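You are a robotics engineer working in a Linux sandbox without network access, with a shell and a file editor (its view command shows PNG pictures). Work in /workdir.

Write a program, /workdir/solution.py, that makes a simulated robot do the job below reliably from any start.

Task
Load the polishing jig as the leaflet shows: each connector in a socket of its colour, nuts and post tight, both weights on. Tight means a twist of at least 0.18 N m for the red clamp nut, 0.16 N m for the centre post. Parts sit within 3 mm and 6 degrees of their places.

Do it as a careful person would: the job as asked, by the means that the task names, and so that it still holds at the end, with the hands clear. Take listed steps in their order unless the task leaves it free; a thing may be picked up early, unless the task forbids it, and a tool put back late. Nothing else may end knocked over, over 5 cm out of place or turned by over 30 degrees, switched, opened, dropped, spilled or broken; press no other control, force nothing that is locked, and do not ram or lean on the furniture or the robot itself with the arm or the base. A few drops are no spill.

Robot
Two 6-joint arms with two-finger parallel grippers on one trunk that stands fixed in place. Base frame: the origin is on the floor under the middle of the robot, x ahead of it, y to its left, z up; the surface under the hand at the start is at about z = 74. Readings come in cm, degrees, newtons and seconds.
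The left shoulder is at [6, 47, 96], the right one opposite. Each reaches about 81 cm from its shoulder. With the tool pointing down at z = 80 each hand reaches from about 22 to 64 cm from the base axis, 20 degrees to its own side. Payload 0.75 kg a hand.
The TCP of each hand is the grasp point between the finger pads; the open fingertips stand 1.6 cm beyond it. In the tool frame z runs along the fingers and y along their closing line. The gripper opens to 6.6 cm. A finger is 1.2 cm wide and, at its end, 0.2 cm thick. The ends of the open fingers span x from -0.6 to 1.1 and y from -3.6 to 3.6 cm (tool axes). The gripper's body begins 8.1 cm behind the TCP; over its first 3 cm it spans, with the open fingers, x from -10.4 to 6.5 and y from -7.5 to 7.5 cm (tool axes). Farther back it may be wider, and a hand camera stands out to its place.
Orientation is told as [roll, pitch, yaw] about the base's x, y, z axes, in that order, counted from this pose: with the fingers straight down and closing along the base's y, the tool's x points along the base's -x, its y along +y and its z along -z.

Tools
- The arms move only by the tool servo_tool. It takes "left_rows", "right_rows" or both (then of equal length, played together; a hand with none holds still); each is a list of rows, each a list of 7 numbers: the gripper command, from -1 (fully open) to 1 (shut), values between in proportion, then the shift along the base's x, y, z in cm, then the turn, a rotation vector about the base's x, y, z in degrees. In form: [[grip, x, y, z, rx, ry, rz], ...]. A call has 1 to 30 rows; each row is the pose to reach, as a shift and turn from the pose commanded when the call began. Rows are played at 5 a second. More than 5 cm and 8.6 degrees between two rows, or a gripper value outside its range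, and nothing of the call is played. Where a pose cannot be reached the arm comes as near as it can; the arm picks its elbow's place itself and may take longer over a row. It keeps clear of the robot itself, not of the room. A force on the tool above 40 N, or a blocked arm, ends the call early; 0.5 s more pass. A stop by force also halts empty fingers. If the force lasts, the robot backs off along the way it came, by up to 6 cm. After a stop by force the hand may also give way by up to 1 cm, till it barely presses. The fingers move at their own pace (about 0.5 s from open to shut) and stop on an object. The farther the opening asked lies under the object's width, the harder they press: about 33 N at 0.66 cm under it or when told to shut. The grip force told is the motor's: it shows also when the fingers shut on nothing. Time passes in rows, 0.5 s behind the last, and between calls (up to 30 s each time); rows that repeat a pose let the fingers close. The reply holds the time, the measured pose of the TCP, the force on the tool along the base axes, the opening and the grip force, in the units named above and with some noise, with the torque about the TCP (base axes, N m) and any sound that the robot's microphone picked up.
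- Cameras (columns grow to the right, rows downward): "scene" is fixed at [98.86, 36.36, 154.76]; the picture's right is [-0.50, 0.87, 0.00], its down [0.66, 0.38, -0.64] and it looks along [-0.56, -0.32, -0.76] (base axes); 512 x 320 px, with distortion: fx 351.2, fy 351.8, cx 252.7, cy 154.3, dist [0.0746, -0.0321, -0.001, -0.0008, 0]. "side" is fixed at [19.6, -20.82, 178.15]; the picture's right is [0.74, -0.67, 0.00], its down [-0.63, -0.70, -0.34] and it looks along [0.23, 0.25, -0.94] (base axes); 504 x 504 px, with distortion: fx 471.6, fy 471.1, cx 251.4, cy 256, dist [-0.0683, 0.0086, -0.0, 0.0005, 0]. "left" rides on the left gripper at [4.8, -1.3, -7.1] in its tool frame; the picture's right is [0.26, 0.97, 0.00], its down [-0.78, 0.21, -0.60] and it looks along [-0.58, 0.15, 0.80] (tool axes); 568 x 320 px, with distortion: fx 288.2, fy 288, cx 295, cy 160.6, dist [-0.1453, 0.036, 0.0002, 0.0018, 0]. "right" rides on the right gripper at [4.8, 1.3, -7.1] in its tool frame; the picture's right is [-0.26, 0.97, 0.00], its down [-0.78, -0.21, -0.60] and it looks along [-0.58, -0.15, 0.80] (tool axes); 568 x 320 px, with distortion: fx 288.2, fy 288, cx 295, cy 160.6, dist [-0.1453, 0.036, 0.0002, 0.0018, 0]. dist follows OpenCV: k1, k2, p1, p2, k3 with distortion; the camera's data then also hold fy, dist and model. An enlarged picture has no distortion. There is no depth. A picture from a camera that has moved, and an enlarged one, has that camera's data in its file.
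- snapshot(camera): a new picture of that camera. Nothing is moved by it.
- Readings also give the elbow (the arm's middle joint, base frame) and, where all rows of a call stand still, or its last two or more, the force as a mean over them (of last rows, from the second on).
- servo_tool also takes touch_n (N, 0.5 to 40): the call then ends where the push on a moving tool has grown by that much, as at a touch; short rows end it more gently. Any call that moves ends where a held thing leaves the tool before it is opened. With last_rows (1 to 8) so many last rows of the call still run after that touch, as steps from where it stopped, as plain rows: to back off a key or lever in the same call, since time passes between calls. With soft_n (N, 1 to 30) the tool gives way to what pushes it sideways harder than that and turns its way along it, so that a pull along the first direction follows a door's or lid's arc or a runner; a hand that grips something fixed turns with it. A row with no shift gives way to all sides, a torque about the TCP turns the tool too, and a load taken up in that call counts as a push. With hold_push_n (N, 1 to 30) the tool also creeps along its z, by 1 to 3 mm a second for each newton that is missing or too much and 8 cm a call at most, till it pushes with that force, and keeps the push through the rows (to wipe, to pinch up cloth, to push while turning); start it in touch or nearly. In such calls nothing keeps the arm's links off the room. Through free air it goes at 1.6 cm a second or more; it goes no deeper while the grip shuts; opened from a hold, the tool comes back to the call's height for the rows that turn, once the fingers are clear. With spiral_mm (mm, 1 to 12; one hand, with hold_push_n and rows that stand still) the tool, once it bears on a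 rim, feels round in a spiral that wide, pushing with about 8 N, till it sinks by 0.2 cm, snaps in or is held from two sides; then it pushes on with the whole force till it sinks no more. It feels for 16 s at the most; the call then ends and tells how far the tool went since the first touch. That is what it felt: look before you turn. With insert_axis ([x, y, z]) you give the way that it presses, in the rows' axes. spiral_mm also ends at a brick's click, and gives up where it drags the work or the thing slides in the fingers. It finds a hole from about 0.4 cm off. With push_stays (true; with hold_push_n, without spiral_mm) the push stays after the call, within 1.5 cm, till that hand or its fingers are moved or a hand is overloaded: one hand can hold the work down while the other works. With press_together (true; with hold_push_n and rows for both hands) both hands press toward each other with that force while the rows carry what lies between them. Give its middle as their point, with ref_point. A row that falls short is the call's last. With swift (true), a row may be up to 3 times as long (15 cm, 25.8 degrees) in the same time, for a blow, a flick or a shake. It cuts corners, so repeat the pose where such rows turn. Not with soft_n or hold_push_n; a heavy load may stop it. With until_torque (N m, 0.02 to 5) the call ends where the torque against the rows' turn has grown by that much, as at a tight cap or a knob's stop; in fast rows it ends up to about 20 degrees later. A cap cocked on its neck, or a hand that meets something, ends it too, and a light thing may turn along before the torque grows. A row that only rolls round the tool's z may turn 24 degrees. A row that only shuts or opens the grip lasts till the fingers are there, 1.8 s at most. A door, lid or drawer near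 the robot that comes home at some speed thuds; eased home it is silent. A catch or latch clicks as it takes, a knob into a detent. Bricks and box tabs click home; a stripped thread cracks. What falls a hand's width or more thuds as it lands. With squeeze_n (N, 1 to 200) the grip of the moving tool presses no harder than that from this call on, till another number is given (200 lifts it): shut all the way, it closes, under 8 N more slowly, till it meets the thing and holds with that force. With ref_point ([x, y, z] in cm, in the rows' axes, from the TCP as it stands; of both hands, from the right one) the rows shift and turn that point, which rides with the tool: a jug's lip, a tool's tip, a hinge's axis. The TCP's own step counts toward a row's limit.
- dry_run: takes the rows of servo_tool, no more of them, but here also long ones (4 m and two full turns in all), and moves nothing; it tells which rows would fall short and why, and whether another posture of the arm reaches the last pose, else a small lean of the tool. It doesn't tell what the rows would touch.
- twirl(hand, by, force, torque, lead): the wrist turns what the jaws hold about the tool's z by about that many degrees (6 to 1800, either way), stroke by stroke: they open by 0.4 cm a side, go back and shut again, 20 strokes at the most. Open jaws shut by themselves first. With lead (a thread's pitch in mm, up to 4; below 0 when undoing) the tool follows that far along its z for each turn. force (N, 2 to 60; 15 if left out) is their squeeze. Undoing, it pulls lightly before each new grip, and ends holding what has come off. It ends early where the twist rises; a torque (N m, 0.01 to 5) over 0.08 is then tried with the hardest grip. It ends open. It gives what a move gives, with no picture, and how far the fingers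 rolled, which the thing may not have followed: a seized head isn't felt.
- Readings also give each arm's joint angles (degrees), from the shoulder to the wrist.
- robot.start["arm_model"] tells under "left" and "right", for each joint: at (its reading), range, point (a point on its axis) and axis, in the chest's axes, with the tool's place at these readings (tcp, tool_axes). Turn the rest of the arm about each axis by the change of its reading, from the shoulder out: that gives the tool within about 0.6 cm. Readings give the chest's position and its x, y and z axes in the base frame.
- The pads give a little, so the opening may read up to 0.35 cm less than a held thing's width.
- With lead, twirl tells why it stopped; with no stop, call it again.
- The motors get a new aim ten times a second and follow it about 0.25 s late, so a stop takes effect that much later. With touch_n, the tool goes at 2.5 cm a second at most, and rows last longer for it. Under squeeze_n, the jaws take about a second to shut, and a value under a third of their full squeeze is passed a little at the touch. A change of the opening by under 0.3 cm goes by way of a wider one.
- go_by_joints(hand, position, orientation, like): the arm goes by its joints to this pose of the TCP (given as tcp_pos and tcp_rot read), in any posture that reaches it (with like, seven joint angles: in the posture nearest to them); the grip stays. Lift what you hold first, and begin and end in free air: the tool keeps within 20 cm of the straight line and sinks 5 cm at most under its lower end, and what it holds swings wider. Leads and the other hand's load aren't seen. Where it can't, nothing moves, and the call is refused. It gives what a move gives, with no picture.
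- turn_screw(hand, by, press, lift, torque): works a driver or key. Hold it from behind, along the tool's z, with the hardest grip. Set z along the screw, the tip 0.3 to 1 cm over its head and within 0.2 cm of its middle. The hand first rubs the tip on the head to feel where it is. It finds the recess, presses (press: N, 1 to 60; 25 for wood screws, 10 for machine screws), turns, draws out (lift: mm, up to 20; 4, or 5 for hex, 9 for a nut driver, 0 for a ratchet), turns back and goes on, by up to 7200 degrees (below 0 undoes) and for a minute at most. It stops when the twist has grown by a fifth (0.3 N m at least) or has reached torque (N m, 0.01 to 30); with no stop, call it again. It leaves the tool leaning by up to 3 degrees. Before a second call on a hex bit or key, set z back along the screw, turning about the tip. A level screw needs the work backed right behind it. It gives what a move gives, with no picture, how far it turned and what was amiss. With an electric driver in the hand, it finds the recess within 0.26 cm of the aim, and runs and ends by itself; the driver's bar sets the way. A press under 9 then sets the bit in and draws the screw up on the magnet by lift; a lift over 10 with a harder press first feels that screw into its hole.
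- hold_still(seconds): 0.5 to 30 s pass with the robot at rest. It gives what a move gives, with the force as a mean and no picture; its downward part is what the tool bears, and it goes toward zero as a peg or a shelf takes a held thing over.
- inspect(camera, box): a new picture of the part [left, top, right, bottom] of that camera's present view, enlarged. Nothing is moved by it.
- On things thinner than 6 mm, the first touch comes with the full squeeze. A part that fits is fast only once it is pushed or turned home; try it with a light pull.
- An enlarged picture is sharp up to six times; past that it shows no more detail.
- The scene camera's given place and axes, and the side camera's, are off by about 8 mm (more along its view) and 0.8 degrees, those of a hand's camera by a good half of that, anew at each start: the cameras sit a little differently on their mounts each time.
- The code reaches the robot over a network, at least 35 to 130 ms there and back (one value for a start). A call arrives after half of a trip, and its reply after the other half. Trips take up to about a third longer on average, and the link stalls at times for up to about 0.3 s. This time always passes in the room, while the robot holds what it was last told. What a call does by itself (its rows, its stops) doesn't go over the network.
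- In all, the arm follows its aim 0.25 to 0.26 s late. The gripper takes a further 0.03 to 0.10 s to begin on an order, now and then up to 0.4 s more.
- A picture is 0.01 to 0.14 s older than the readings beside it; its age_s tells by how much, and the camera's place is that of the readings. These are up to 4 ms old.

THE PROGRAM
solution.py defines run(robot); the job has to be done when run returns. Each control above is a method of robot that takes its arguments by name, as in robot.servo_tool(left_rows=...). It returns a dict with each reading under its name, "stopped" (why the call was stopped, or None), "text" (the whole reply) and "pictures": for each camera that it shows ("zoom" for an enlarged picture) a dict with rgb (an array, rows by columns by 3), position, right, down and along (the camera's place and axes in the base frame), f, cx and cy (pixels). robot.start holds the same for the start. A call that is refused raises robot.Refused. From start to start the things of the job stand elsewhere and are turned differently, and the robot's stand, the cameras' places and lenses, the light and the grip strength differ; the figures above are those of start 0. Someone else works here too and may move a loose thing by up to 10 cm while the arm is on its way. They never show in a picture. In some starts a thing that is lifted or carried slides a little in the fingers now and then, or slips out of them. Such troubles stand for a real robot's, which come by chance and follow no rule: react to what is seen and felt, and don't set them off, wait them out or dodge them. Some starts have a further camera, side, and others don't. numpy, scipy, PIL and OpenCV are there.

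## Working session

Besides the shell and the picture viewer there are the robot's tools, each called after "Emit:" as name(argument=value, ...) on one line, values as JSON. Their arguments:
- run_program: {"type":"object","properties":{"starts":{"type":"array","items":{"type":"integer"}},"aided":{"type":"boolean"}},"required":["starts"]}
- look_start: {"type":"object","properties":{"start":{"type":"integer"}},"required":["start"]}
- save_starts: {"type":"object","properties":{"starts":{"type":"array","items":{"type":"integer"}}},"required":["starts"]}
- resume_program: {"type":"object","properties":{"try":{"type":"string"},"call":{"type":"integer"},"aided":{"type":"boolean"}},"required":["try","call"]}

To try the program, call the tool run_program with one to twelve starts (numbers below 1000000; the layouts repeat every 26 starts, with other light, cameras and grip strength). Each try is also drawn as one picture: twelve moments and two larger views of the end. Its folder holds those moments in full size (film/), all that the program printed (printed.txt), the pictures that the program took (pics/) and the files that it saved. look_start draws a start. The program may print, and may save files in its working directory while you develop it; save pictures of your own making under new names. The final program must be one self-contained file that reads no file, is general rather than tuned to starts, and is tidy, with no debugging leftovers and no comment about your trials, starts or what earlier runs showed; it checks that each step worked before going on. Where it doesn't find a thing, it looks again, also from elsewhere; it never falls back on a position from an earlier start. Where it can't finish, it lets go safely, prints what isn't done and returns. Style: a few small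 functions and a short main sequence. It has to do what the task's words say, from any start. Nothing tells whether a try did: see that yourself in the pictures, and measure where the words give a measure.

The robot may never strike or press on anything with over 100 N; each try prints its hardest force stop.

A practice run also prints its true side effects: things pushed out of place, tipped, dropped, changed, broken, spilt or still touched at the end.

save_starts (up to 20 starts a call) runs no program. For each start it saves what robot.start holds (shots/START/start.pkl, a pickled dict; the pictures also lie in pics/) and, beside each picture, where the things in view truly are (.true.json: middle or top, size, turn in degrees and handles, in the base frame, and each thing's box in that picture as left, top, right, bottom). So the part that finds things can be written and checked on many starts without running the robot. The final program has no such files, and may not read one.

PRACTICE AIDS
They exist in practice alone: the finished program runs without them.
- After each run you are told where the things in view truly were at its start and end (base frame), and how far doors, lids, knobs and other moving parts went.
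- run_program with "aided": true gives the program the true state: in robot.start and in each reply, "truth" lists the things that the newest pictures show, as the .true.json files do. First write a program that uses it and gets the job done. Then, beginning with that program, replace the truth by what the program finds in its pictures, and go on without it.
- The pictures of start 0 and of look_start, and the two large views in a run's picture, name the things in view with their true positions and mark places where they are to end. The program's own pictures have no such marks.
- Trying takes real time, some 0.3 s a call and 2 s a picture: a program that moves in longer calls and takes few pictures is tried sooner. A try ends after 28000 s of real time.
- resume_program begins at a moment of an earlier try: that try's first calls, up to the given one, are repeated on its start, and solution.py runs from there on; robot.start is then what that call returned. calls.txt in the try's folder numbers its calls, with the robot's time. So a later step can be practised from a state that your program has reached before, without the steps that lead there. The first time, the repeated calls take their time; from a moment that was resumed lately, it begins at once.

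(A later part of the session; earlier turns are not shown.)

Emit:
run_program(starts=[146,147,148,149,150,151,152,153,154,155,156,157])

```text
start 146: the program ran to its end; ended at 2033 s after 1371 calls; force stops 0; side effects: none; picture: runs/037_start146/film.png
truly, at the start (base frame, cm): blue stub connector middle [47.5, 12.1, 76.9], turned -90.0 degrees; blue stub connector middle [51.5, 8.5, 76.9], turned -90.0 degrees; clamp bar middle [48.5, 24.3, 74.4], turned 134.0 degrees; beige stub connector middle [47.5, 8.5, 76.9], turned -90.0 degrees; beige stub connector middle [51.5, 15.7, 76.9], turned -90.0 degrees; clamp bar middle [60.4, 1.6, 74.4], turned -58.0 degrees; teal stub connector middle [47.5, 15.7, 76.9], turned -90.0 degrees; teal stub connector middle [51.5, 12.1, 76.9], turned -90.0 degrees; clamp bar middle [62.0, -21.3, 74.4], turned -99.0 degrees; ring weight middle [62.4, -30.0, 74.7], turned 62.0 degrees; ring weight middle [31.7, -23.1, 74.7], turned -122.0 degrees; red clamp nut middle [52.6, -37.7, 75.4], turned -126.0 degrees; red clamp nut middle [61.0, -5.7, 75.4], turned 30.0 degrees; red clamp nut middle [43.4, -22.3, 76.0], turned -89.0 degrees; centre post middle [63.4, -13.0, 79.8], turned 84.0 degrees; jig plate middle [51.0, -8.0, 77.5], turned -90.0 degrees
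truly, at the end (base frame, cm): blue stub connector middle [54.8, -6.2, 78.5], turned -91.0 degrees; blue stub connector middle [54.8, -9.9, 78.5], turned -91.0 degrees; clamp bar middle [49.2, -4.7, 79.1], turned 29.0 degrees; beige stub connector middle [50.8, -3.7, 78.5], turned -151.0 degrees; beige stub connector middle [47.5, -5.6, 78.5], turned -151.0 degrees; clamp bar middle [49.1, -11.3, 79.1], turned 148.0 degrees; teal stub connector middle [47.4, -10.3, 78.5], turned -31.0 degrees; teal stub connector middle [50.7, -12.2, 78.5], turned 149.0 degrees; clamp bar middle [54.9, -8.1, 79.1], turned -89.0 degrees; ring weight middle [51.0, -8.0, 86.1], turned 65.0 degrees; ring weight middle [51.0, -8.0, 84.7], turned 132.0 degrees; red clamp nut middle [54.8, -8.1, 80.9], turned -171.0 degrees; red clamp nut middle [49.0, -11.3, 80.9], turned 177.0 degrees; red clamp nut middle [49.2, -4.7, 80.9], turned 160.0 degrees; centre post middle [51.0, -8.0, 82.0], turned 144.0 degrees; nut board middle [45.0, -28.9, 74.6], turned -87.0 degrees
The jig is loaded.

start 147: the program ran to its end; ended at 2664 s after 1676 calls; force stops 0; side effects: none; picture: runs/037_start147/film.png
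truly, at the start (base frame, cm): blue stub connector middle [52.1, 19.9, 76.9], turned -96.0 degrees; blue stub connector middle [55.7, 15.9, 76.9], turned -96.0 degrees; clamp bar middle [62.0, 18.4, 74.4], turned -96.0 degrees; beige stub connector middle [51.7, 16.3, 76.9], turned -96.0 degrees; beige stub connector middle [56.4, 23.0, 76.9], turned -96.0 degrees; clamp bar middle [42.5, 16.6, 74.4], turned -1.0 degrees; teal stub connector middle [52.4, 23.5, 76.9], turned -96.0 degrees; teal stub connector middle [56.1, 19.5, 76.9], turned -96.0 degrees; clamp bar middle [49.5, 35.1, 74.4], turned -114.0 degrees; ring weight middle [39.3, -12.7, 74.7], turned -149.0 degrees; ring weight middle [40.0, -25.8, 74.7], turned -24.0 degrees; red clamp nut middle [55.6, -42.1, 75.4], turned -82.0 degrees; red clamp nut middle [65.5, -15.5, 75.4], turned 8.0 degrees; red clamp nut middle [55.1, -21.3, 75.8], turned -148.0 degrees; centre post middle [41.2, 0.3, 79.8], turned -71.0 degrees; connector rack middle [54.1, 19.7, 74.7], turned -96.0 degrees
truly, at the end (base frame, cm): blue stub connector middle [59.8, -4.9, 78.5], turned -91.0 degrees; blue stub connector middle [59.8, -1.2, 78.5], turned -91.0 degrees; clamp bar middle [54.1, -6.2, 79.1], turned -32.0 degrees; beige stub connector middle [55.8, 1.3, 78.5], turned -151.0 degrees; beige stub connector middle [52.5, -0.6, 78.5], turned -151.0 degrees; clamp bar middle [54.2, 0.3, 79.1], turned 29.0 degrees; teal stub connector middle [52.4, -5.2, 78.5], turned 149.0 degrees; teal stub connector middle [55.6, -7.2, 78.5], turned 149.0 degrees; clamp bar middle [59.7, -3.1, 79.1], turned 89.0 degrees; ring weight middle [56.1, -3.0, 86.1], turned 89.0 degrees; ring weight middle [56.1, -3.0, 84.7], turned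 -71.0 degrees; red clamp nut middle [59.8, -3.1, 80.9], turned -122.0 degrees; red clamp nut middle [54.2, 0.3, 80.9], turned 26.0 degrees; red clamp nut middle [54.0, -6.3, 80.9], turned -147.0 degrees; centre post middle [56.0, -3.0, 82.0], turned -45.0 degrees; nut board middle [49.6, -24.4, 74.6], turned -96.0 degrees
Trouble with the upper weight: the part is not where it was.
The jig is loaded.

start 148: the program ran to its end; ended at 2110 s after 1376 calls; force stops 0; side effects: none; picture: runs/037_start148/film.png
truly, at the start (base frame, cm): blue stub connector middle [49.6, 15.6, 76.9], turned -101.0 degrees; blue stub connector middle [52.9, 11.3, 76.9], turned -101.0 degrees; clamp bar middle [33.1, 6.4, 74.4], turned 174.0 degrees; beige stub connector middle [48.9, 12.0, 76.9], turned -101.0 degrees; beige stub connector middle [54.2, 18.4, 76.9], turned -101.0 degrees; clamp bar middle [56.2, 27.3, 74.4], turned -73.0 degrees; teal stub connector middle [50.3, 19.1, 76.9], turned -101.0 degrees; teal stub connector middle [53.5, 14.8, 76.9], turned -101.0 degrees; clamp bar middle [62.7, -11.7, 74.4], turned 19.0 degrees; ring weight middle [73.3, -35.0, 74.7], turned 159.0 degrees; ring weight middle [57.4, -35.8, 74.7], turned 27.0 degrees; red clamp nut middle [50.8, -40.3, 75.4], turned 127.0 degrees; red clamp nut middle [31.7, -21.7, 75.4], turned 30.0 degrees; red clamp nut middle [31.1, -15.6, 75.4], turned 130.0 degrees; centre post middle [37.1, -2.4, 79.8], turned 10.0 degrees; connector rack middle [51.6, 15.2, 74.7], turned -101.0 degrees
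truly, at the end (base frame, cm): blue stub connector middle [54.7, -4.9, 78.5], turned 87.0 degrees; blue stub connector middle [54.8, -1.2, 78.5], turned -89.0 degrees; clamp bar middle [49.1, 0.3, 79.1], turned -150.0 degrees; beige stub connector middle [50.8, 1.2, 78.5], turned -151.0 degrees; beige stub connector middle [47.5, -0.6, 78.5], turned -151.0 degrees; clamp bar middle [49.1, -6.2, 79.1], turned -31.0 degrees; teal stub connector middle [47.4, -5.3, 78.5], turned 149.0 degrees; teal stub connector middle [50.7, -7.2, 78.5], turned -31.0 degrees; clamp bar middle [54.8, -3.0, 79.1], turned 90.0 degrees; ring weight middle [51.0, -2.9, 86.1], turned -128.0 degrees; ring weight middle [51.0, -2.9, 84.7], turned 12.0 degrees; red clamp nut middle [54.8, -3.1, 80.9], turned 94.0 degrees; red clamp nut middle [49.0, -6.3, 80.9], turned 109.0 degrees; red clamp nut middle [49.2, 0.3, 80.9], turned 13.0 degrees; centre post middle [51.0, -3.0, 82.0], turned -5.0 degrees; nut board middle [44.5, -26.5, 74.6], turned -90.0 degrees
The jig is loaded.

start 149: the program ran to its end; ended at 745 s after 544 calls; force stops 0; side effects: none; picture: runs/037_start149/film.png
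truly, at the start (base frame, cm): blue stub connector middle [42.3, 24.5, 76.9], turned -84.0 degrees; blue stub connector middle [46.7, 21.3, 76.9], turned -84.0 degrees; clamp bar middle [61.7, 20.5, 74.4], turned 14.0 degrees; beige stub connector middle [42.7, 20.9, 76.9], turned -84.0 degrees; beige stub connector middle [45.9, 28.5, 76.9], turned -84.0 degrees; clamp bar middle [40.3, 13.6, 74.4], turned -41.0 degrees; teal stub connector middle [42.0, 28.1, 76.9], turned -84.0 degrees; teal stub connector middle [46.3, 24.9, 76.9], turned -84.0 degrees; clamp bar middle [35.6, 1.6, 74.4], turned -143.0 degrees; ring weight middle [61.1, 11.6, 74.7], turned 162.0 degrees; ring weight middle [51.3, -29.1, 74.7], turned -10.0 degrees; red clamp nut middle [63.4, -4.4, 75.4], turned -129.0 degrees; red clamp nut middle [28.2, -25.1, 75.4], turned 13.0 degrees; red clamp nut middle [58.5, -30.6, 75.4], turned 112.0 degrees; centre post middle [43.8, -42.8, 79.8], turned -157.0 degrees; jig plate middle [51.0, 2.0, 77.5], turned -90.0 degrees
truly, at the end (base frame, cm): blue stub connector middle [54.8, 0.1, 78.5], turned 90.0 degrees; blue stub connector middle [54.8, 3.9, 78.5], turned -92.0 degrees; clamp bar middle [61.7, 20.5, 74.4], turned 14.0 degrees; beige stub connector middle [47.5, 4.3, 78.5], turned 30.0 degrees; beige stub connector middle [50.8, 6.3, 78.5], turned 31.0 degrees; clamp bar middle [40.3, 13.6, 74.4], turned -41.0 degrees; teal stub connector middle [41.4, 25.8, 75.9], turned -93.0 degrees; teal stub connector middle [47.5, -0.4, 78.5], turned -30.0 degrees; clamp bar middle [35.6, 1.6, 74.4], turned -143.0 degrees; ring weight middle [61.1, 11.6, 74.7], turned 162.0 degrees; ring weight middle [51.3, -29.1, 74.7], turned -10.0 degrees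; red clamp nut middle [63.4, -4.4, 75.4], turned -129.0 degrees; red clamp nut middle [28.2, -25.1, 75.4], turned 13.0 degrees; red clamp nut middle [58.5, -30.6, 75.4], turned 112.0 degrees; centre post middle [43.8, -42.8, 79.8], turned -157.0 degrees; connector rack middle [43.2, 25.1, 74.7], turned -93.0 degrees
Stopped: it did not work in several tries. Not done: a teal connector, the bar on the blue connectors, the bar on the beige connectors, the bar on the teal connectors, the nut at the blue connectors, the nut at the beige connectors, the nut at the teal connectors, the centre post, the lower weight, the upper weight.

start 150: the program ran to its end; ended at 2109 s after 1386 calls; force stops 0; side effects: none; picture: runs/037_start150/film.png
truly, at the start (base frame, cm): blue stub connector middle [56.5, 21.0, 76.9], turned -62.0 degrees; blue stub connector middle [61.8, 19.7, 76.9], turned -62.0 degrees; clamp bar middle [38.8, 14.8, 74.4], turned 54.0 degrees; beige stub connector middle [58.2, 17.9, 76.9], turned -62.0 degrees; beige stub connector middle [58.4, 26.1, 76.9], turned -62.0 degrees; clamp bar middle [53.4, 43.9, 74.4], turned -128.0 degrees; teal stub connector middle [54.8, 24.2, 76.9], turned -62.0 degrees; teal stub connector middle [60.1, 22.9, 76.9], turned -62.0 degrees; clamp bar middle [36.4, 4.8, 74.4], turned -122.0 degrees; ring weight middle [54.3, -40.2, 74.7], turned 107.0 degrees; ring weight middle [62.7, -19.9, 74.7], turned 4.0 degrees; red clamp nut middle [27.7, -25.4, 75.4], turned -117.0 degrees; red clamp nut middle [50.9, -31.2, 75.4], turned 163.0 degrees; red clamp nut middle [53.7, -23.9, 75.4], turned -130.0 degrees; centre post middle [60.5, -9.3, 79.8], turned -52.0 degrees; nut board middle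 [44.5, -21.5, 74.6], turned -90.0 degrees
truly, at the end (base frame, cm): blue stub connector middle [54.8, 3.8, 78.5], turned -91.0 degrees; blue stub connector middle [54.8, 0.1, 78.5], turned -91.0 degrees; clamp bar middle [49.2, 5.3, 79.1], turned -151.0 degrees; beige stub connector middle [47.5, 4.4, 78.5], turned 29.0 degrees; beige stub connector middle [50.9, 6.2, 78.5], turned 29.0 degrees; clamp bar middle [54.8, 1.9, 79.1], turned 90.0 degrees; teal stub connector middle [47.4, -0.3, 78.5], turned -31.0 degrees; teal stub connector middle [50.7, -2.2, 78.5], turned -31.0 degrees; clamp bar middle [49.0, -1.2, 79.1], turned -30.0 degrees; ring weight middle [51.0, 2.0, 84.7], turned 77.0 degrees; ring weight middle [51.0, 2.1, 86.1], turned 4.0 degrees; red clamp nut middle [54.8, 1.9, 80.9], turned 139.0 degrees; red clamp nut middle [49.0, -1.3, 80.9], turned 134.0 degrees; red clamp nut middle [49.2, 5.3, 80.9], turned -70.0 degrees; centre post middle [51.0, 2.0, 82.0], turned -51.0 degrees; nut board middle [44.5, -21.5, 74.6], turned -90.0 degrees
Trouble with the nut at the blue connectors: the part is not where it was.
The jig is loaded.

start 151: the program ran to its end; ended at 1935 s after 1323 calls; force stops 0; side effects: none; picture: runs/037_start151/film.png
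truly, at the start (base frame, cm): blue stub connector middle [36.1, 7.6, 76.9], turned -81.0 degrees; blue stub connector middle [40.6, 4.7, 76.9], turned -81.0 degrees; clamp bar middle [57.8, 4.8, 74.4], turned 12.0 degrees; beige stub connector middle [36.6, 4.1, 76.9], turned -81.0 degrees; beige stub connector middle [39.4, 11.8, 76.9], turned -81.0 degrees; clamp bar middle [49.9, 16.7, 74.4], turned -39.0 degrees; teal stub connector middle [35.5, 11.2, 76.9], turned -81.0 degrees; teal stub connector middle [40.0, 8.3, 76.9], turned -81.0 degrees; clamp bar middle [40.9, 19.2, 74.4], turned -45.0 degrees; ring weight middle [33.6, -8.5, 74.7], turned -107.0 degrees; ring weight middle [63.4, -42.1, 74.7], turned -84.0 degrees; red clamp nut middle [65.3, -51.2, 75.4], turned 59.0 degrees; red clamp nut middle [52.1, -40.3, 75.4], turned -77.0 degrees; red clamp nut middle [54.5, -47.3, 75.4], turned -96.0 degrees; centre post middle [56.1, -19.8, 79.8], turned -174.0 degrees; connector rack middle [38.0, 7.9, 74.7], turned -81.0 degrees
truly, at the end (base frame, cm): blue stub connector middle [54.8, -6.2, 78.5], turned -91.0 degrees; blue stub connector middle [54.7, -10.0, 78.5], turned -91.0 degrees; clamp bar middle [49.0, -11.3, 79.1], turned -30.0 degrees; beige stub connector middle [50.8, -3.7, 78.5], turned -151.0 degrees; beige stub connector middle [47.5, -5.6, 78.5], turned -151.0 degrees; clamp bar middle [54.8, -8.1, 79.1], turned 89.0 degrees; teal stub connector middle [47.4, -10.2, 78.5], turned 149.0 degrees; teal stub connector middle [50.7, -12.2, 78.5], turned -31.0 degrees; clamp bar middle [49.1, -4.7, 79.1], turned 29.0 degrees; ring weight middle [51.0, -8.0, 84.7], turned -64.0 degrees; ring weight middle [51.1, -8.0, 86.1], turned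 -23.0 degrees; red clamp nut middle [49.0, -11.3, 80.9], turned 39.0 degrees; red clamp nut middle [54.8, -8.1, 80.9], turned -117.0 degrees; red clamp nut middle [49.2, -4.7, 80.9], turned -138.0 degrees; centre post middle [51.0, -8.0, 82.0], turned -140.0 degrees; nut board middle [44.5, -31.5, 74.6], turned -90.0 degrees
The jig is loaded.

start 152: the program ran to its end; ended at 2207 s after 1380 calls; force stops 0; side effects: none; picture: runs/037_start152/film.png
truly, at the start (base frame, cm): blue stub connector middle [49.4, 16.8, 76.9], turned -82.0 degrees; blue stub connector middle [53.8, 13.7, 76.9], turned -82.0 degrees; clamp bar middle [69.1, 28.1, 74.4], turned 104.0 degrees; beige stub connector middle [49.9, 13.2, 76.9], turned -82.0 degrees; beige stub connector middle [52.9, 20.9, 76.9], turned -82.0 degrees; clamp bar middle [40.9, 25.8, 74.4], turned -158.0 degrees; teal stub connector middle [48.9, 20.3, 76.9], turned -82.0 degrees; teal stub connector middle [53.4, 17.3, 76.9], turned -82.0 degrees; clamp bar middle [59.4, 33.1, 74.4], turned -63.0 degrees; ring weight middle [35.7, -31.2, 74.7], turned 79.0 degrees; ring weight middle [63.5, -25.3, 74.7], turned -12.0 degrees; red clamp nut middle [61.2, -17.6, 75.4], turned 175.0 degrees; red clamp nut middle [52.8, -35.1, 75.4], turned 78.0 degrees; red clamp nut middle [42.9, -40.1, 75.4], turned 103.0 degrees; centre post middle [62.0, -5.3, 79.8], turned 165.0 degrees; connector rack middle [51.4, 17.0, 74.7], turned -82.0 degrees
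truly, at the end (base frame, cm): blue stub connector middle [54.8, -4.9, 78.5], turned -91.0 degrees; blue stub connector middle [54.8, -1.2, 78.5], turned -91.0 degrees; clamp bar middle [49.0, -6.2, 79.1], turned 149.0 degrees; beige stub connector middle [47.5, -0.6, 78.5], turned 29.0 degrees; beige stub connector middle [50.8, 1.2, 78.5], turned -151.0 degrees; clamp bar middle [54.8, -3.0, 79.1], turned 91.0 degrees; teal stub connector middle [47.4, -5.3, 78.5], turned -31.0 degrees; teal stub connector middle [50.6, -7.2, 78.5], turned -31.0 degrees; clamp bar middle [49.2, 0.3, 79.1], turned -151.0 degrees; ring weight middle [51.0, -3.0, 84.7], turned -11.0 degrees; ring weight middle [51.1, -3.0, 86.1], turned 16.0 degrees; red clamp nut middle [49.0, -6.3, 80.9], turned 141.0 degrees; red clamp nut middle [49.2, 0.3, 80.9], turned -8.0 degrees; red clamp nut middle [54.8, -3.1, 80.9], turned 47.0 degrees; centre post middle [51.0, -3.0, 82.0], turned 168.0 degrees; nut board middle [44.5, -26.5, 74.6], turned -90.0 degrees
The jig is loaded.

start 153: the program ran to its end; ended at 2340 s after 1479 calls; force stops 0; side effects: none; picture: runs/037_start153/film.png
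truly, at the start (base frame, cm): blue stub connector middle [50.5, 23.9, 76.9], turned -93.0 degrees; blue stub connector middle [54.2, 20.1, 76.9], turned -93.0 degrees; clamp bar middle [39.3, 4.8, 74.4], turned 137.0 degrees; beige stub connector middle [50.3, 20.3, 76.9], turned -93.0 degrees; beige stub connector middle [54.7, 27.2, 76.9], turned -93.0 degrees; clamp bar middle [61.1, 36.4, 74.4], turned 160.0 degrees; teal stub connector middle [50.7, 27.5, 76.9], turned -93.0 degrees; teal stub connector middle [54.5, 23.7, 76.9], turned -93.0 degrees; clamp bar middle [36.0, 10.9, 74.4], turned -22.0 degrees; ring weight middle [59.4, -23.9, 74.7], turned -127.0 degrees; ring weight middle [70.6, -21.3, 74.7], turned -139.0 degrees; red clamp nut middle [36.7, -8.2, 75.4], turned 91.0 degrees; red clamp nut middle [35.1, -27.0, 75.4], turned -18.0 degrees; red clamp nut middle [55.0, -12.6, 75.7], turned 169.0 degrees; centre post middle [38.2, -16.1, 79.8], turned 145.0 degrees; nut board middle [49.5, -21.5, 74.6], turned -90.0 degrees
truly, at the end (base frame, cm): blue stub connector middle [59.8, 0.1, 78.5], turned 89.0 degrees; blue stub connector middle [59.8, 3.8, 78.5], turned -91.0 degrees; clamp bar middle [54.1, 5.3, 79.1], turned -151.0 degrees; beige stub connector middle [52.5, 4.4, 78.5], turned -151.0 degrees; beige stub connector middle [55.8, 6.2, 78.5], turned -150.0 degrees; clamp bar middle [53.9, -1.3, 79.1], turned 149.0 degrees; teal stub connector middle [52.4, -0.3, 78.5], turned -31.0 degrees; teal stub connector middle [55.6, -2.2, 78.5], turned -31.0 degrees; clamp bar middle [59.8, 2.0, 79.1], turned 88.0 degrees; ring weight middle [56.0, 2.1, 84.7], turned -162.0 degrees; ring weight middle [56.1, 2.0, 86.1], turned -110.0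 degrees; red clamp nut middle [54.0, -1.3, 80.9], turned 48.0 degrees; red clamp nut middle [59.8, 1.9, 80.9], turned -105.0 degrees; red clamp nut middle [54.2, 5.3, 80.9], turned 38.0 degrees; centre post middle [56.0, 2.0, 82.0], turned 90.0 degrees; nut board middle [49.5, -21.5, 74.6], turned -90.0 degrees
Trouble with the nut at the blue connectors: the part is not where it was.
The jig is loaded.

start 154: the program ran to its end; ended at 2355 s after 1598 calls; force stops 0; side effects: none; picture: runs/037_start154/film.png
truly, at the start (base frame, cm): blue stub connector middle [53.1, 24.1, 76.9], turned -116.0 degrees; blue stub connector middle [55.2, 19.1, 76.9], turned -116.0 degrees; clamp bar middle [35.5, 17.1, 74.4], turned 157.0 degrees; beige stub connector middle [51.6, 20.8, 76.9], turned -116.0 degrees; beige stub connector middle [58.3, 25.6, 76.9], turned -116.0 degrees; clamp bar middle [46.1, 11.8, 74.4], turned 174.0 degrees; teal stub connector middle [54.7, 27.3, 76.9], turned -116.0 degrees; teal stub connector middle [56.7, 22.3, 76.9], turned -116.0 degrees; clamp bar middle [64.1, 8.9, 74.4], turned 119.0 degrees; ring weight middle [58.0, -35.1, 74.7], turned 23.0 degrees; ring weight middle [66.4, -36.0, 74.7], turned -15.0 degrees; red clamp nut middle [42.1, -42.0, 75.4], turned -90.0 degrees; red clamp nut middle [37.4, -16.3, 75.4], turned 47.0 degrees; red clamp nut middle [65.3, -20.3, 75.4], turned 32.0 degrees; centre post middle [35.4, -10.3, 79.8], turned -13.0 degrees; connector rack middle [54.9, 23.2, 74.7], turned -116.0 degrees
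truly, at the end (base frame, cm): blue stub connector middle [59.8, -4.9, 78.5], turned -91.0 degrees; blue stub connector middle [59.9, -1.2, 78.5], turned -89.0 degrees; clamp bar middle [54.2, 0.3, 79.1], turned -152.0 degrees; beige stub connector middle [52.5, -0.6, 78.5], turned -151.0 degrees; beige stub connector middle [55.8, 1.2, 78.5], turned -151.0 degrees; clamp bar middle [59.8, -3.0, 79.1], turned -89.0 degrees; teal stub connector middle [52.4, -5.3, 78.5], turned 149.0 degrees; teal stub connector middle [55.7, -7.2, 78.5], turned 149.0 degrees; clamp bar middle [54.0, -6.2, 79.1], turned 149.0 degrees; ring weight middle [56.1, -3.0, 84.7], turned 6.0 degrees; ring weight middle [56.0, -3.0, 86.1], turned -3.0 degrees; red clamp nut middle [54.0, -6.3, 80.9], turned 24.0 degrees; red clamp nut middle [59.8, -3.1, 80.9], turned -22.0 degrees; red clamp nut middle [54.2, 0.3, 80.9], turned 12.0 degrees; centre post middle [56.0, -3.0, 82.0], turned -63.0 degrees; nut board middle [43.1, -28.8, 74.6], turned -103.0 degrees
The jig is loaded.

start 155: the program ran to its end; ended at 2018 s after 1368 calls; force stops 0; side effects: none; picture: runs/037_start155/film.png
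truly, at the start (base frame, cm): blue stub connector middle [38.5, 21.6, 76.9], turned -89.0 degrees; blue stub connector middle [42.6, 18.1, 76.9], turned -89.0 degrees; clamp bar middle [62.5, 30.9, 74.4], turned 121.0 degrees; beige stub connector middle [38.6, 18.0, 76.9], turned -89.0 degrees; beige stub connector middle [42.4, 25.3, 76.9], turned -89.0 degrees; clamp bar middle [36.8, -1.1, 74.4], turned -61.0 degrees; teal stub connector middle [38.4, 25.2, 76.9], turned -89.0 degrees; teal stub connector middle [42.5, 21.7, 76.9], turned -89.0 degrees; clamp bar middle [31.1, 28.0, 74.4], turned 138.0 degrees; ring weight middle [62.4, -5.6, 74.7], turned 77.0 degrees; ring weight middle [69.3, -30.9, 74.7], turned 23.0 degrees; red clamp nut middle [62.9, 2.5, 75.4], turned 76.0 degrees; red clamp nut middle [41.2, -20.8, 76.0], turned 13.0 degrees; red clamp nut middle [59.9, -14.5, 75.4], turned 27.0 degrees; centre post middle [60.8, -24.9, 79.8], turned 60.0 degrees; nut board middle [43.1, -26.4, 74.6], turned -94.0 degrees
truly, at the end (base frame, cm): blue stub connector middle [54.8, 3.8, 78.5], turned -91.0 degrees; blue stub connector middle [54.8, 0.0, 78.5], turned -91.0 degrees; clamp bar middle [54.8, 2.0, 79.1], turned 90.0 degrees; beige stub connector middle [47.5, 4.4, 78.5], turned 29.0 degrees; beige stub connector middle [50.8, 6.2, 78.5], turned 29.0 degrees; clamp bar middle [49.2, 5.4, 79.1], turned 29.0 degrees; teal stub connector middle [50.7, -2.2, 78.5], turned -31.0 degrees; teal stub connector middle [47.5, -0.3, 78.5], turned -31.0 degrees; clamp bar middle [49.0, -1.2, 79.1], turned -30.0 degrees; ring weight middle [51.1, 2.1, 86.1], turned 80.0 degrees; ring weight middle [51.1, 2.0, 84.7], turned 37.0 degrees; red clamp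 nut middle [54.8, 1.9, 80.9], turned 70.0 degrees; red clamp nut middle [49.2, 5.3, 80.9], turned 91.0 degrees; red clamp nut middle [49.0, -1.3, 80.9], turned 35.0 degrees; centre post middle [51.0, 2.0, 82.0], turned 84.0 degrees; nut board middle [43.2, -26.4, 74.6], turned -94.0 degrees
Trouble with the centre post: it slipped out.
The jig is loaded.

start 156: the program ran to its end; ended at 2059 s after 1297 calls; force stops 0; side effects: none; picture: runs/037_start156/film.png
truly, at the start (base frame, cm): blue stub connector middle [44.1, 27.7, 76.9], turned -92.0 degrees; blue stub connector middle [48.0, 24.0, 76.9], turned -92.0 degrees; clamp bar middle [26.8, 18.7, 74.4], turned -125.0 degrees; beige stub connector middle [44.0, 24.1, 76.9], turned -92.0 degrees; beige stub connector middle [48.2, 31.2, 76.9], turned -92.0 degrees; clamp bar middle [62.1, 34.4, 74.4], turned -115.0 degrees; teal stub connector middle [44.2, 31.3, 76.9], turned -92.0 degrees; teal stub connector middle [48.1, 27.6, 76.9], turned -92.0 degrees; clamp bar middle [59.2, 19.3, 74.4], turned 163.0 degrees; ring weight middle [61.5, -21.2, 74.7], turned -85.0 degrees; ring weight middle [53.3, -37.1, 74.7], turned 66.0 degrees; red clamp nut middle [61.9, -4.7, 75.4], turned 28.0 degrees; red clamp nut middle [43.1, -34.7, 75.4], turned -76.0 degrees; red clamp nut middle [55.7, -9.3, 75.4], turned -154.0 degrees; centre post middle [34.7, -21.3, 79.8], turned -75.0 degrees; connector rack middle [46.1, 27.7, 74.7], turned -92.0 degrees
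truly, at the end (base frame, cm): blue stub connector middle [54.8, 0.1, 78.5], turned 89.0 degrees; blue stub connector middle [54.9, 3.9, 78.5], turned -91.0 degrees; clamp bar middle [54.9, 2.0, 79.1], turned -92.0 degrees; beige stub connector middle [47.5, 4.4, 78.5], turned 29.0 degrees; beige stub connector middle [50.8, 6.2, 78.5], turned 27.0 degrees; clamp bar middle [49.0, -1.3, 79.1], turned 151.0 degrees; teal stub connector middle [47.4, -0.3, 78.5], turned -31.0 degrees; teal stub connector middle [50.7, -2.2, 78.5], turned -31.0 degrees; clamp bar middle [49.2, 5.3, 79.1], turned -154.0 degrees; ring weight middle [51.0, 2.0, 86.1], turned -103.0 degrees; ring weight middle [51.1, 2.1, 84.7], turned 40.0 degrees; red clamp nut middle [49.0, -1.3, 80.9], turned 23.0 degrees; red clamp nut middle [54.8, 1.9, 80.9], turned -129.0 degrees; red clamp nut middle [49.2, 5.3, 80.9], turned 178.0 degrees; centre post middle [51.0, 2.0, 82.0], turned -112.0 degrees; connector rack middle [45.8, 27.9, 74.7], turned -91.0 degrees
Trouble with the bar on the teal connectors: the part is not where it was.
The jig is loaded.

start 157: the program ran to its end; ended at 2199 s after 1364 calls; force stops 0; side effects: none; picture: runs/037_start157/film.png
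truly, at the start (base frame, cm): blue stub connector middle [45.3, 26.6, 76.9], turned -90.0 degrees; blue stub connector middle [49.3, 23.0, 76.9], turned -90.0 degrees; clamp bar middle [29.0, 2.5, 74.4], turned -115.0 degrees; beige stub connector middle [45.3, 23.0, 76.9], turned -90.0 degrees; beige stub connector middle [49.2, 30.2, 76.9], turned -90.0 degrees; clamp bar middle [68.3, 27.6, 74.4], turned 21.0 degrees; teal stub connector middle [45.2, 30.2, 76.9], turned -90.0 degrees; teal stub connector middle [49.3, 26.6, 76.9], turned -90.0 degrees; clamp bar middle [62.8, 12.4, 74.4], turned 86.0 degrees; ring weight middle [33.4, -28.6, 74.7], turned 5.0 degrees; ring weight middle [50.2, -35.8, 74.7], turned -98.0 degrees; red clamp nut middle [63.7, -4.9, 75.4], turned 2.0 degrees; red clamp nut middle [52.6, -29.2, 75.4], turned -73.0 degrees; red clamp nut middle [39.2, -17.2, 75.4], turned -38.0 degrees; centre post middle [40.5, -4.2, 79.8], turned -179.0 degrees; connector rack middle [47.3, 26.6, 74.7], turned -90.0 degrees
truly, at the end (base frame, cm): blue stub connector middle [54.8, 0.1, 78.5], turned -91.0 degrees; blue stub connector middle [54.9, 3.8, 78.5], turned -91.0 degrees; clamp bar middle [54.9, 2.0, 79.1], turned -91.0 degrees; beige stub connector middle [50.8, 6.3, 78.5], turned 29.0 degrees; beige stub connector middle [47.5, 4.4, 78.5], turned 29.0 degrees; clamp bar middle [49.2, 5.4, 79.1], turned 30.0 degrees; teal stub connector middle [47.4, -0.3, 78.5], turned -31.0 degrees; teal stub connector middle [50.6, -2.2, 78.5], turned -31.0 degrees; clamp bar middle [49.0, -1.2, 79.1], turned 149.0 degrees; ring weight middle [51.0, 2.0, 84.7], turned -57.0 degrees; ring weight middle [51.0, 2.1, 86.1], turned -116.0 degrees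; red clamp nut middle [49.0, -1.3, 80.9], turned 38.0 degrees; red clamp nut middle [49.2, 5.3, 80.9], turned -113.0 degrees; red clamp nut middle [54.8, 1.9, 80.9], turned -133.0 degrees; centre post middle [51.0, 2.0, 82.0], turned -152.0 degrees; connector rack middle [47.1, 26.6, 74.7], turned -88.0 degrees
Trouble with the lower weight: the arm was stopped in row 12 (right hand): the held thing left the tool; the commanded pose is now the measured one.
The jig is loaded.
```

```bash
cd /workdir; ls runs/037_start149/pics | wc -l; ls runs/037_start149/pics | grep png | tail -95 | tr '\n' ' '; cat tmp/mont_pics.py; tail -150 runs/037_start149/calls.txt | cut -c1-110 | head -60
```

```text
390
264_zoom.png 266_zoom.png 267_zoom.png 268_zoom.png 275_zoom.png 276_zoom.png 283_zoom.png 284_zoom.png 285_zoom.png 290_zoom.png 291_zoom.png 293_zoom.png 298_zoom.png 299_zoom.png 303_zoom.png 305_zoom.png 306_zoom.png 307_zoom.png 319_zoom.png 320_zoom.png 331_zoom.png 332_zoom.png 333_zoom.png 337_zoom.png 338_zoom.png 340_zoom.png 351_zoom.png 352_zoom.png 355_zoom.png 357_zoom.png 358_zoom.png 359_zoom.png 372_zoom.png 373_zoom.png 381_zoom.png 382_zoom.png 383_zoom.png 387_zoom.png 388_zoom.png 390_zoom.png 396_zoom.png 404_zoom.png 405_zoom.png 411_zoom.png 412_zoom.png 415_zoom.png 416_zoom.png 419_zoom.png 420_zoom.png 422_zoom.png 429_zoom.png 430_zoom.png 432_zoom.png 439_zoom.png 440_zoom.png 442_zoom.png 450_zoom.png 451_zoom.png 453_zoom.png 462_zoom.png 463_zoom.png 465_zoom.png 472_zoom.png 473_zoom.png 475_zoom.png 483_zoom.png 484_zoom.png 487_zoom.png 498_zoom.png 499_zoom.png 501_zoom.png 509_zoom.png 510_zoom.png 512_zoom.png 519_zoom.png 520_zoom.png 522_zoom.png 528_zoom.png 529_zoom.png 531_zoom.png 539_zoom.png 540_zoom.png 542_zoom.png 550_zoom.png 551_zoom.png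 553_zoom.png 560_zoom.png 561_zoom.png 563_zoom.png 569_zoom.png 570_zoom.png 572_zoom.png 581_zoom.png 582_zoom.png 585_zoom.png import sys,cv2,numpy as np,glob,os
run=sys.argv[1]; ids=eval(sys.argv[2]); cols=int(sys.argv[3]) if len(sys.argv)>3 else 4
have=sorted(int(os.path.basename(p).split('_')[0]) for p in glob.glob(f'/workdir/runs/{run}/pics/*_zoom.png'))
ids=[i for i in have if i in set(ids)]
W,H=1600//cols,int(1600//cols*.75); tiles=[]
for i in ids:
    im=cv2.imread(f'/workdir/runs/{run}/pics/{i:03d}_zoom.png'); s=min(W/im.shape[1],H/im.shape[0]); im=cv2.resize(im,None,fx=s,fy=s,interpolation=cv2.INTER_AREA)
    t=np.zeros((H,W,3),np.uint8); t[:im.shape[0],:im.shape[1]]=im[:H,:W]; cv2.putText(t,str(i),(4,16),0,.6,(0,255,255),2); tiles.append(t)
while len(tiles)%cols: tiles.append(np.zeros((H,W,3),np.uint8))
cv2.imwrite('/workdir/tmp/m.png',np.vstack([np.hstack(tiles[k:k+cols]) for k in range(0,len(tiles),cols)])); print(ids)
395 572.6 s inspect
396 574.7 s servo_tool
397 574.9 s inspect
398 576.8 s servo_tool
399 578.0 s servo_tool
400 578.8 s servo_tool
401 580.0 s servo_tool
402 581.1 s servo_tool
403 583.3 s servo_tool
404 584.8 s servo_tool
405 584.8 s inspect
406 585.0 s inspect
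407 587.1 s servo_tool
408 587.2 s inspect
409 589.1 s servo_tool
410 590.3 s servo_tool
411 591.5 s servo_tool
412 592.7 s servo_tool
413 595.1 s servo_tool
414 596.5 s servo_tool
415 597.5 s servo_tool
416 597.5 s inspect
417 597.7 s inspect
418 599.9 s servo_tool
419 599.9 s inspect
420 601.8 s servo_tool
421 603.0 s servo_tool
422 604.4 s servo_tool
423 605.6 s servo_tool
424 607.7 s servo_tool
425 609.1 s servo_tool
426 609.2 s inspect
427 609.4 s inspect
428 611.6 s servo_tool
429 611.6 s inspect
430 613.5 s servo_tool
431 614.7 s servo_tool
432 615.5 s servo_tool
433 616.7 s servo_tool
434 617.8 s servo_tool
435 620.0 s servo_tool
436 621.4 s servo_tool
437 621.5 s inspect
438 621.7 s inspect
439 623.8 s servo_tool
440 623.9 s inspect
441 625.8 s servo_tool
442 627.0 s servo_tool
443 627.8 s servo_tool
444 628.5 s servo_tool
445 629.3 s servo_tool
446 630.1 s servo_tool
447 631.3 s servo_tool
448 632.5 s servo_tool
449 634.6 s servo_tool
450 636.0 s servo_tool
451 636.1 s inspect
452 636.3 s inspect
453 638.5 s servo_tool
454 638.5 s inspect
```

View /workdir/runs/037_start149/film.png

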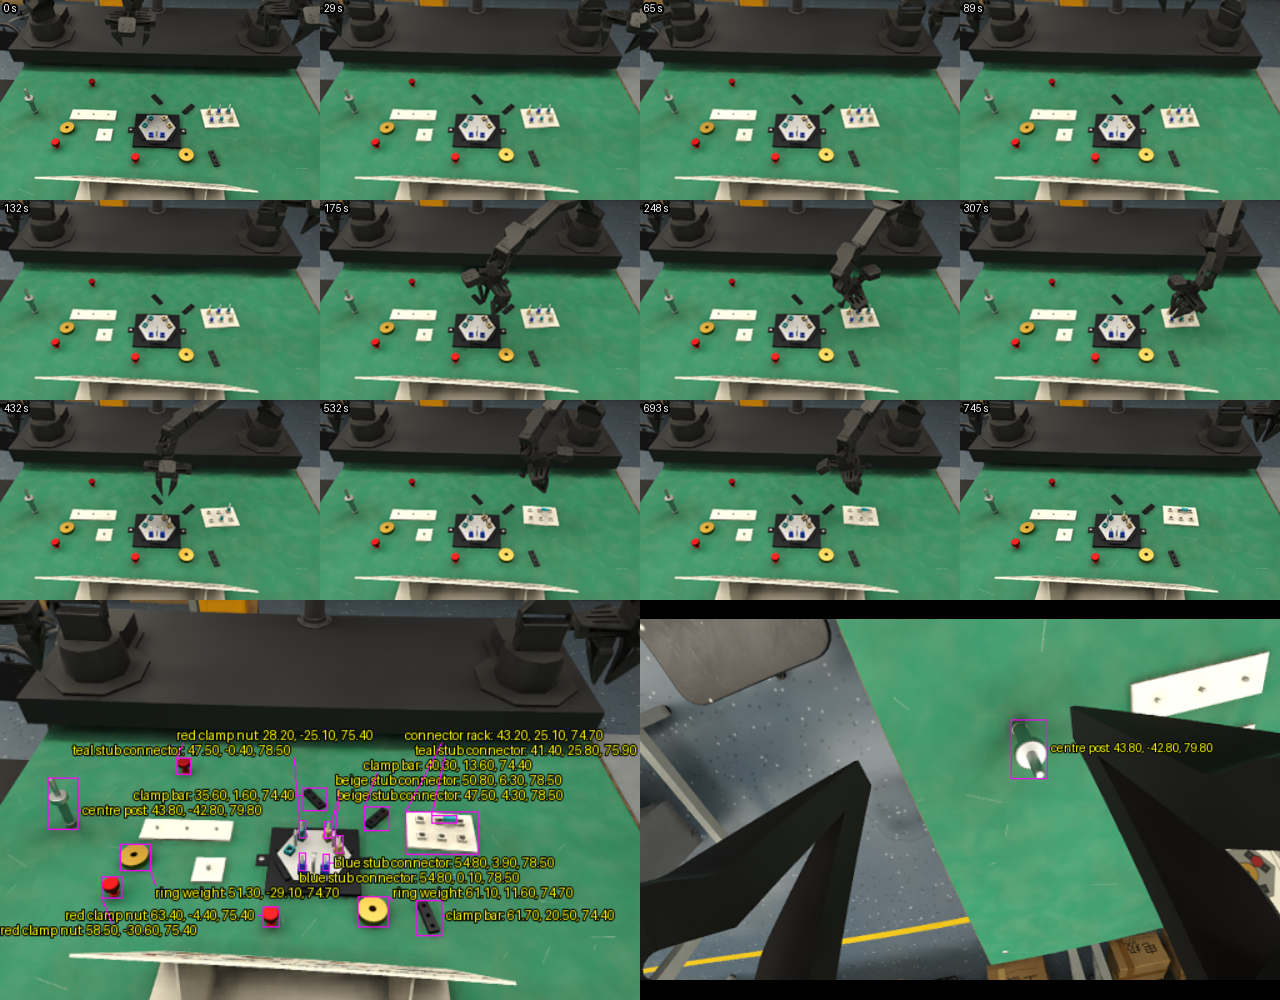

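```bash
cd /workdir; ls runs | tail -20; cat runs/037_start149/printed.txt | tail -20; wc -l src/*.py; cmp solution.py tmp/final_c.py && echo same
```

```text
035_start139
035_start140
035_start141
035_start142
035_start143
035_start144
035_start145
036_start145
037_start146
037_start147
037_start148
037_start149
037_start150
037_start151
037_start152
037_start153
037_start154
037_start155
037_start156
037_start157
Stopped: it did not work in several tries. Not done: a teal connector, the bar on the blue connectors, the bar on the beige connectors, the bar on the teal connectors, the nut at the blue connectors, the nut at the beige connectors, the nut at the teal connectors, the centre post, the lower weight, the upper weight.
  208 src/a_geo.py
  122 src/b_models.py
  196 src/c_vision.py
  164 src/d_arm.py
  177 src/e_eye.py
  208 src/f_plan.py
   96 src/g_move.py
  279 src/h_survey.py
  342 src/i_skills.py
  131 src/j_main.py
 1923 total
same
```

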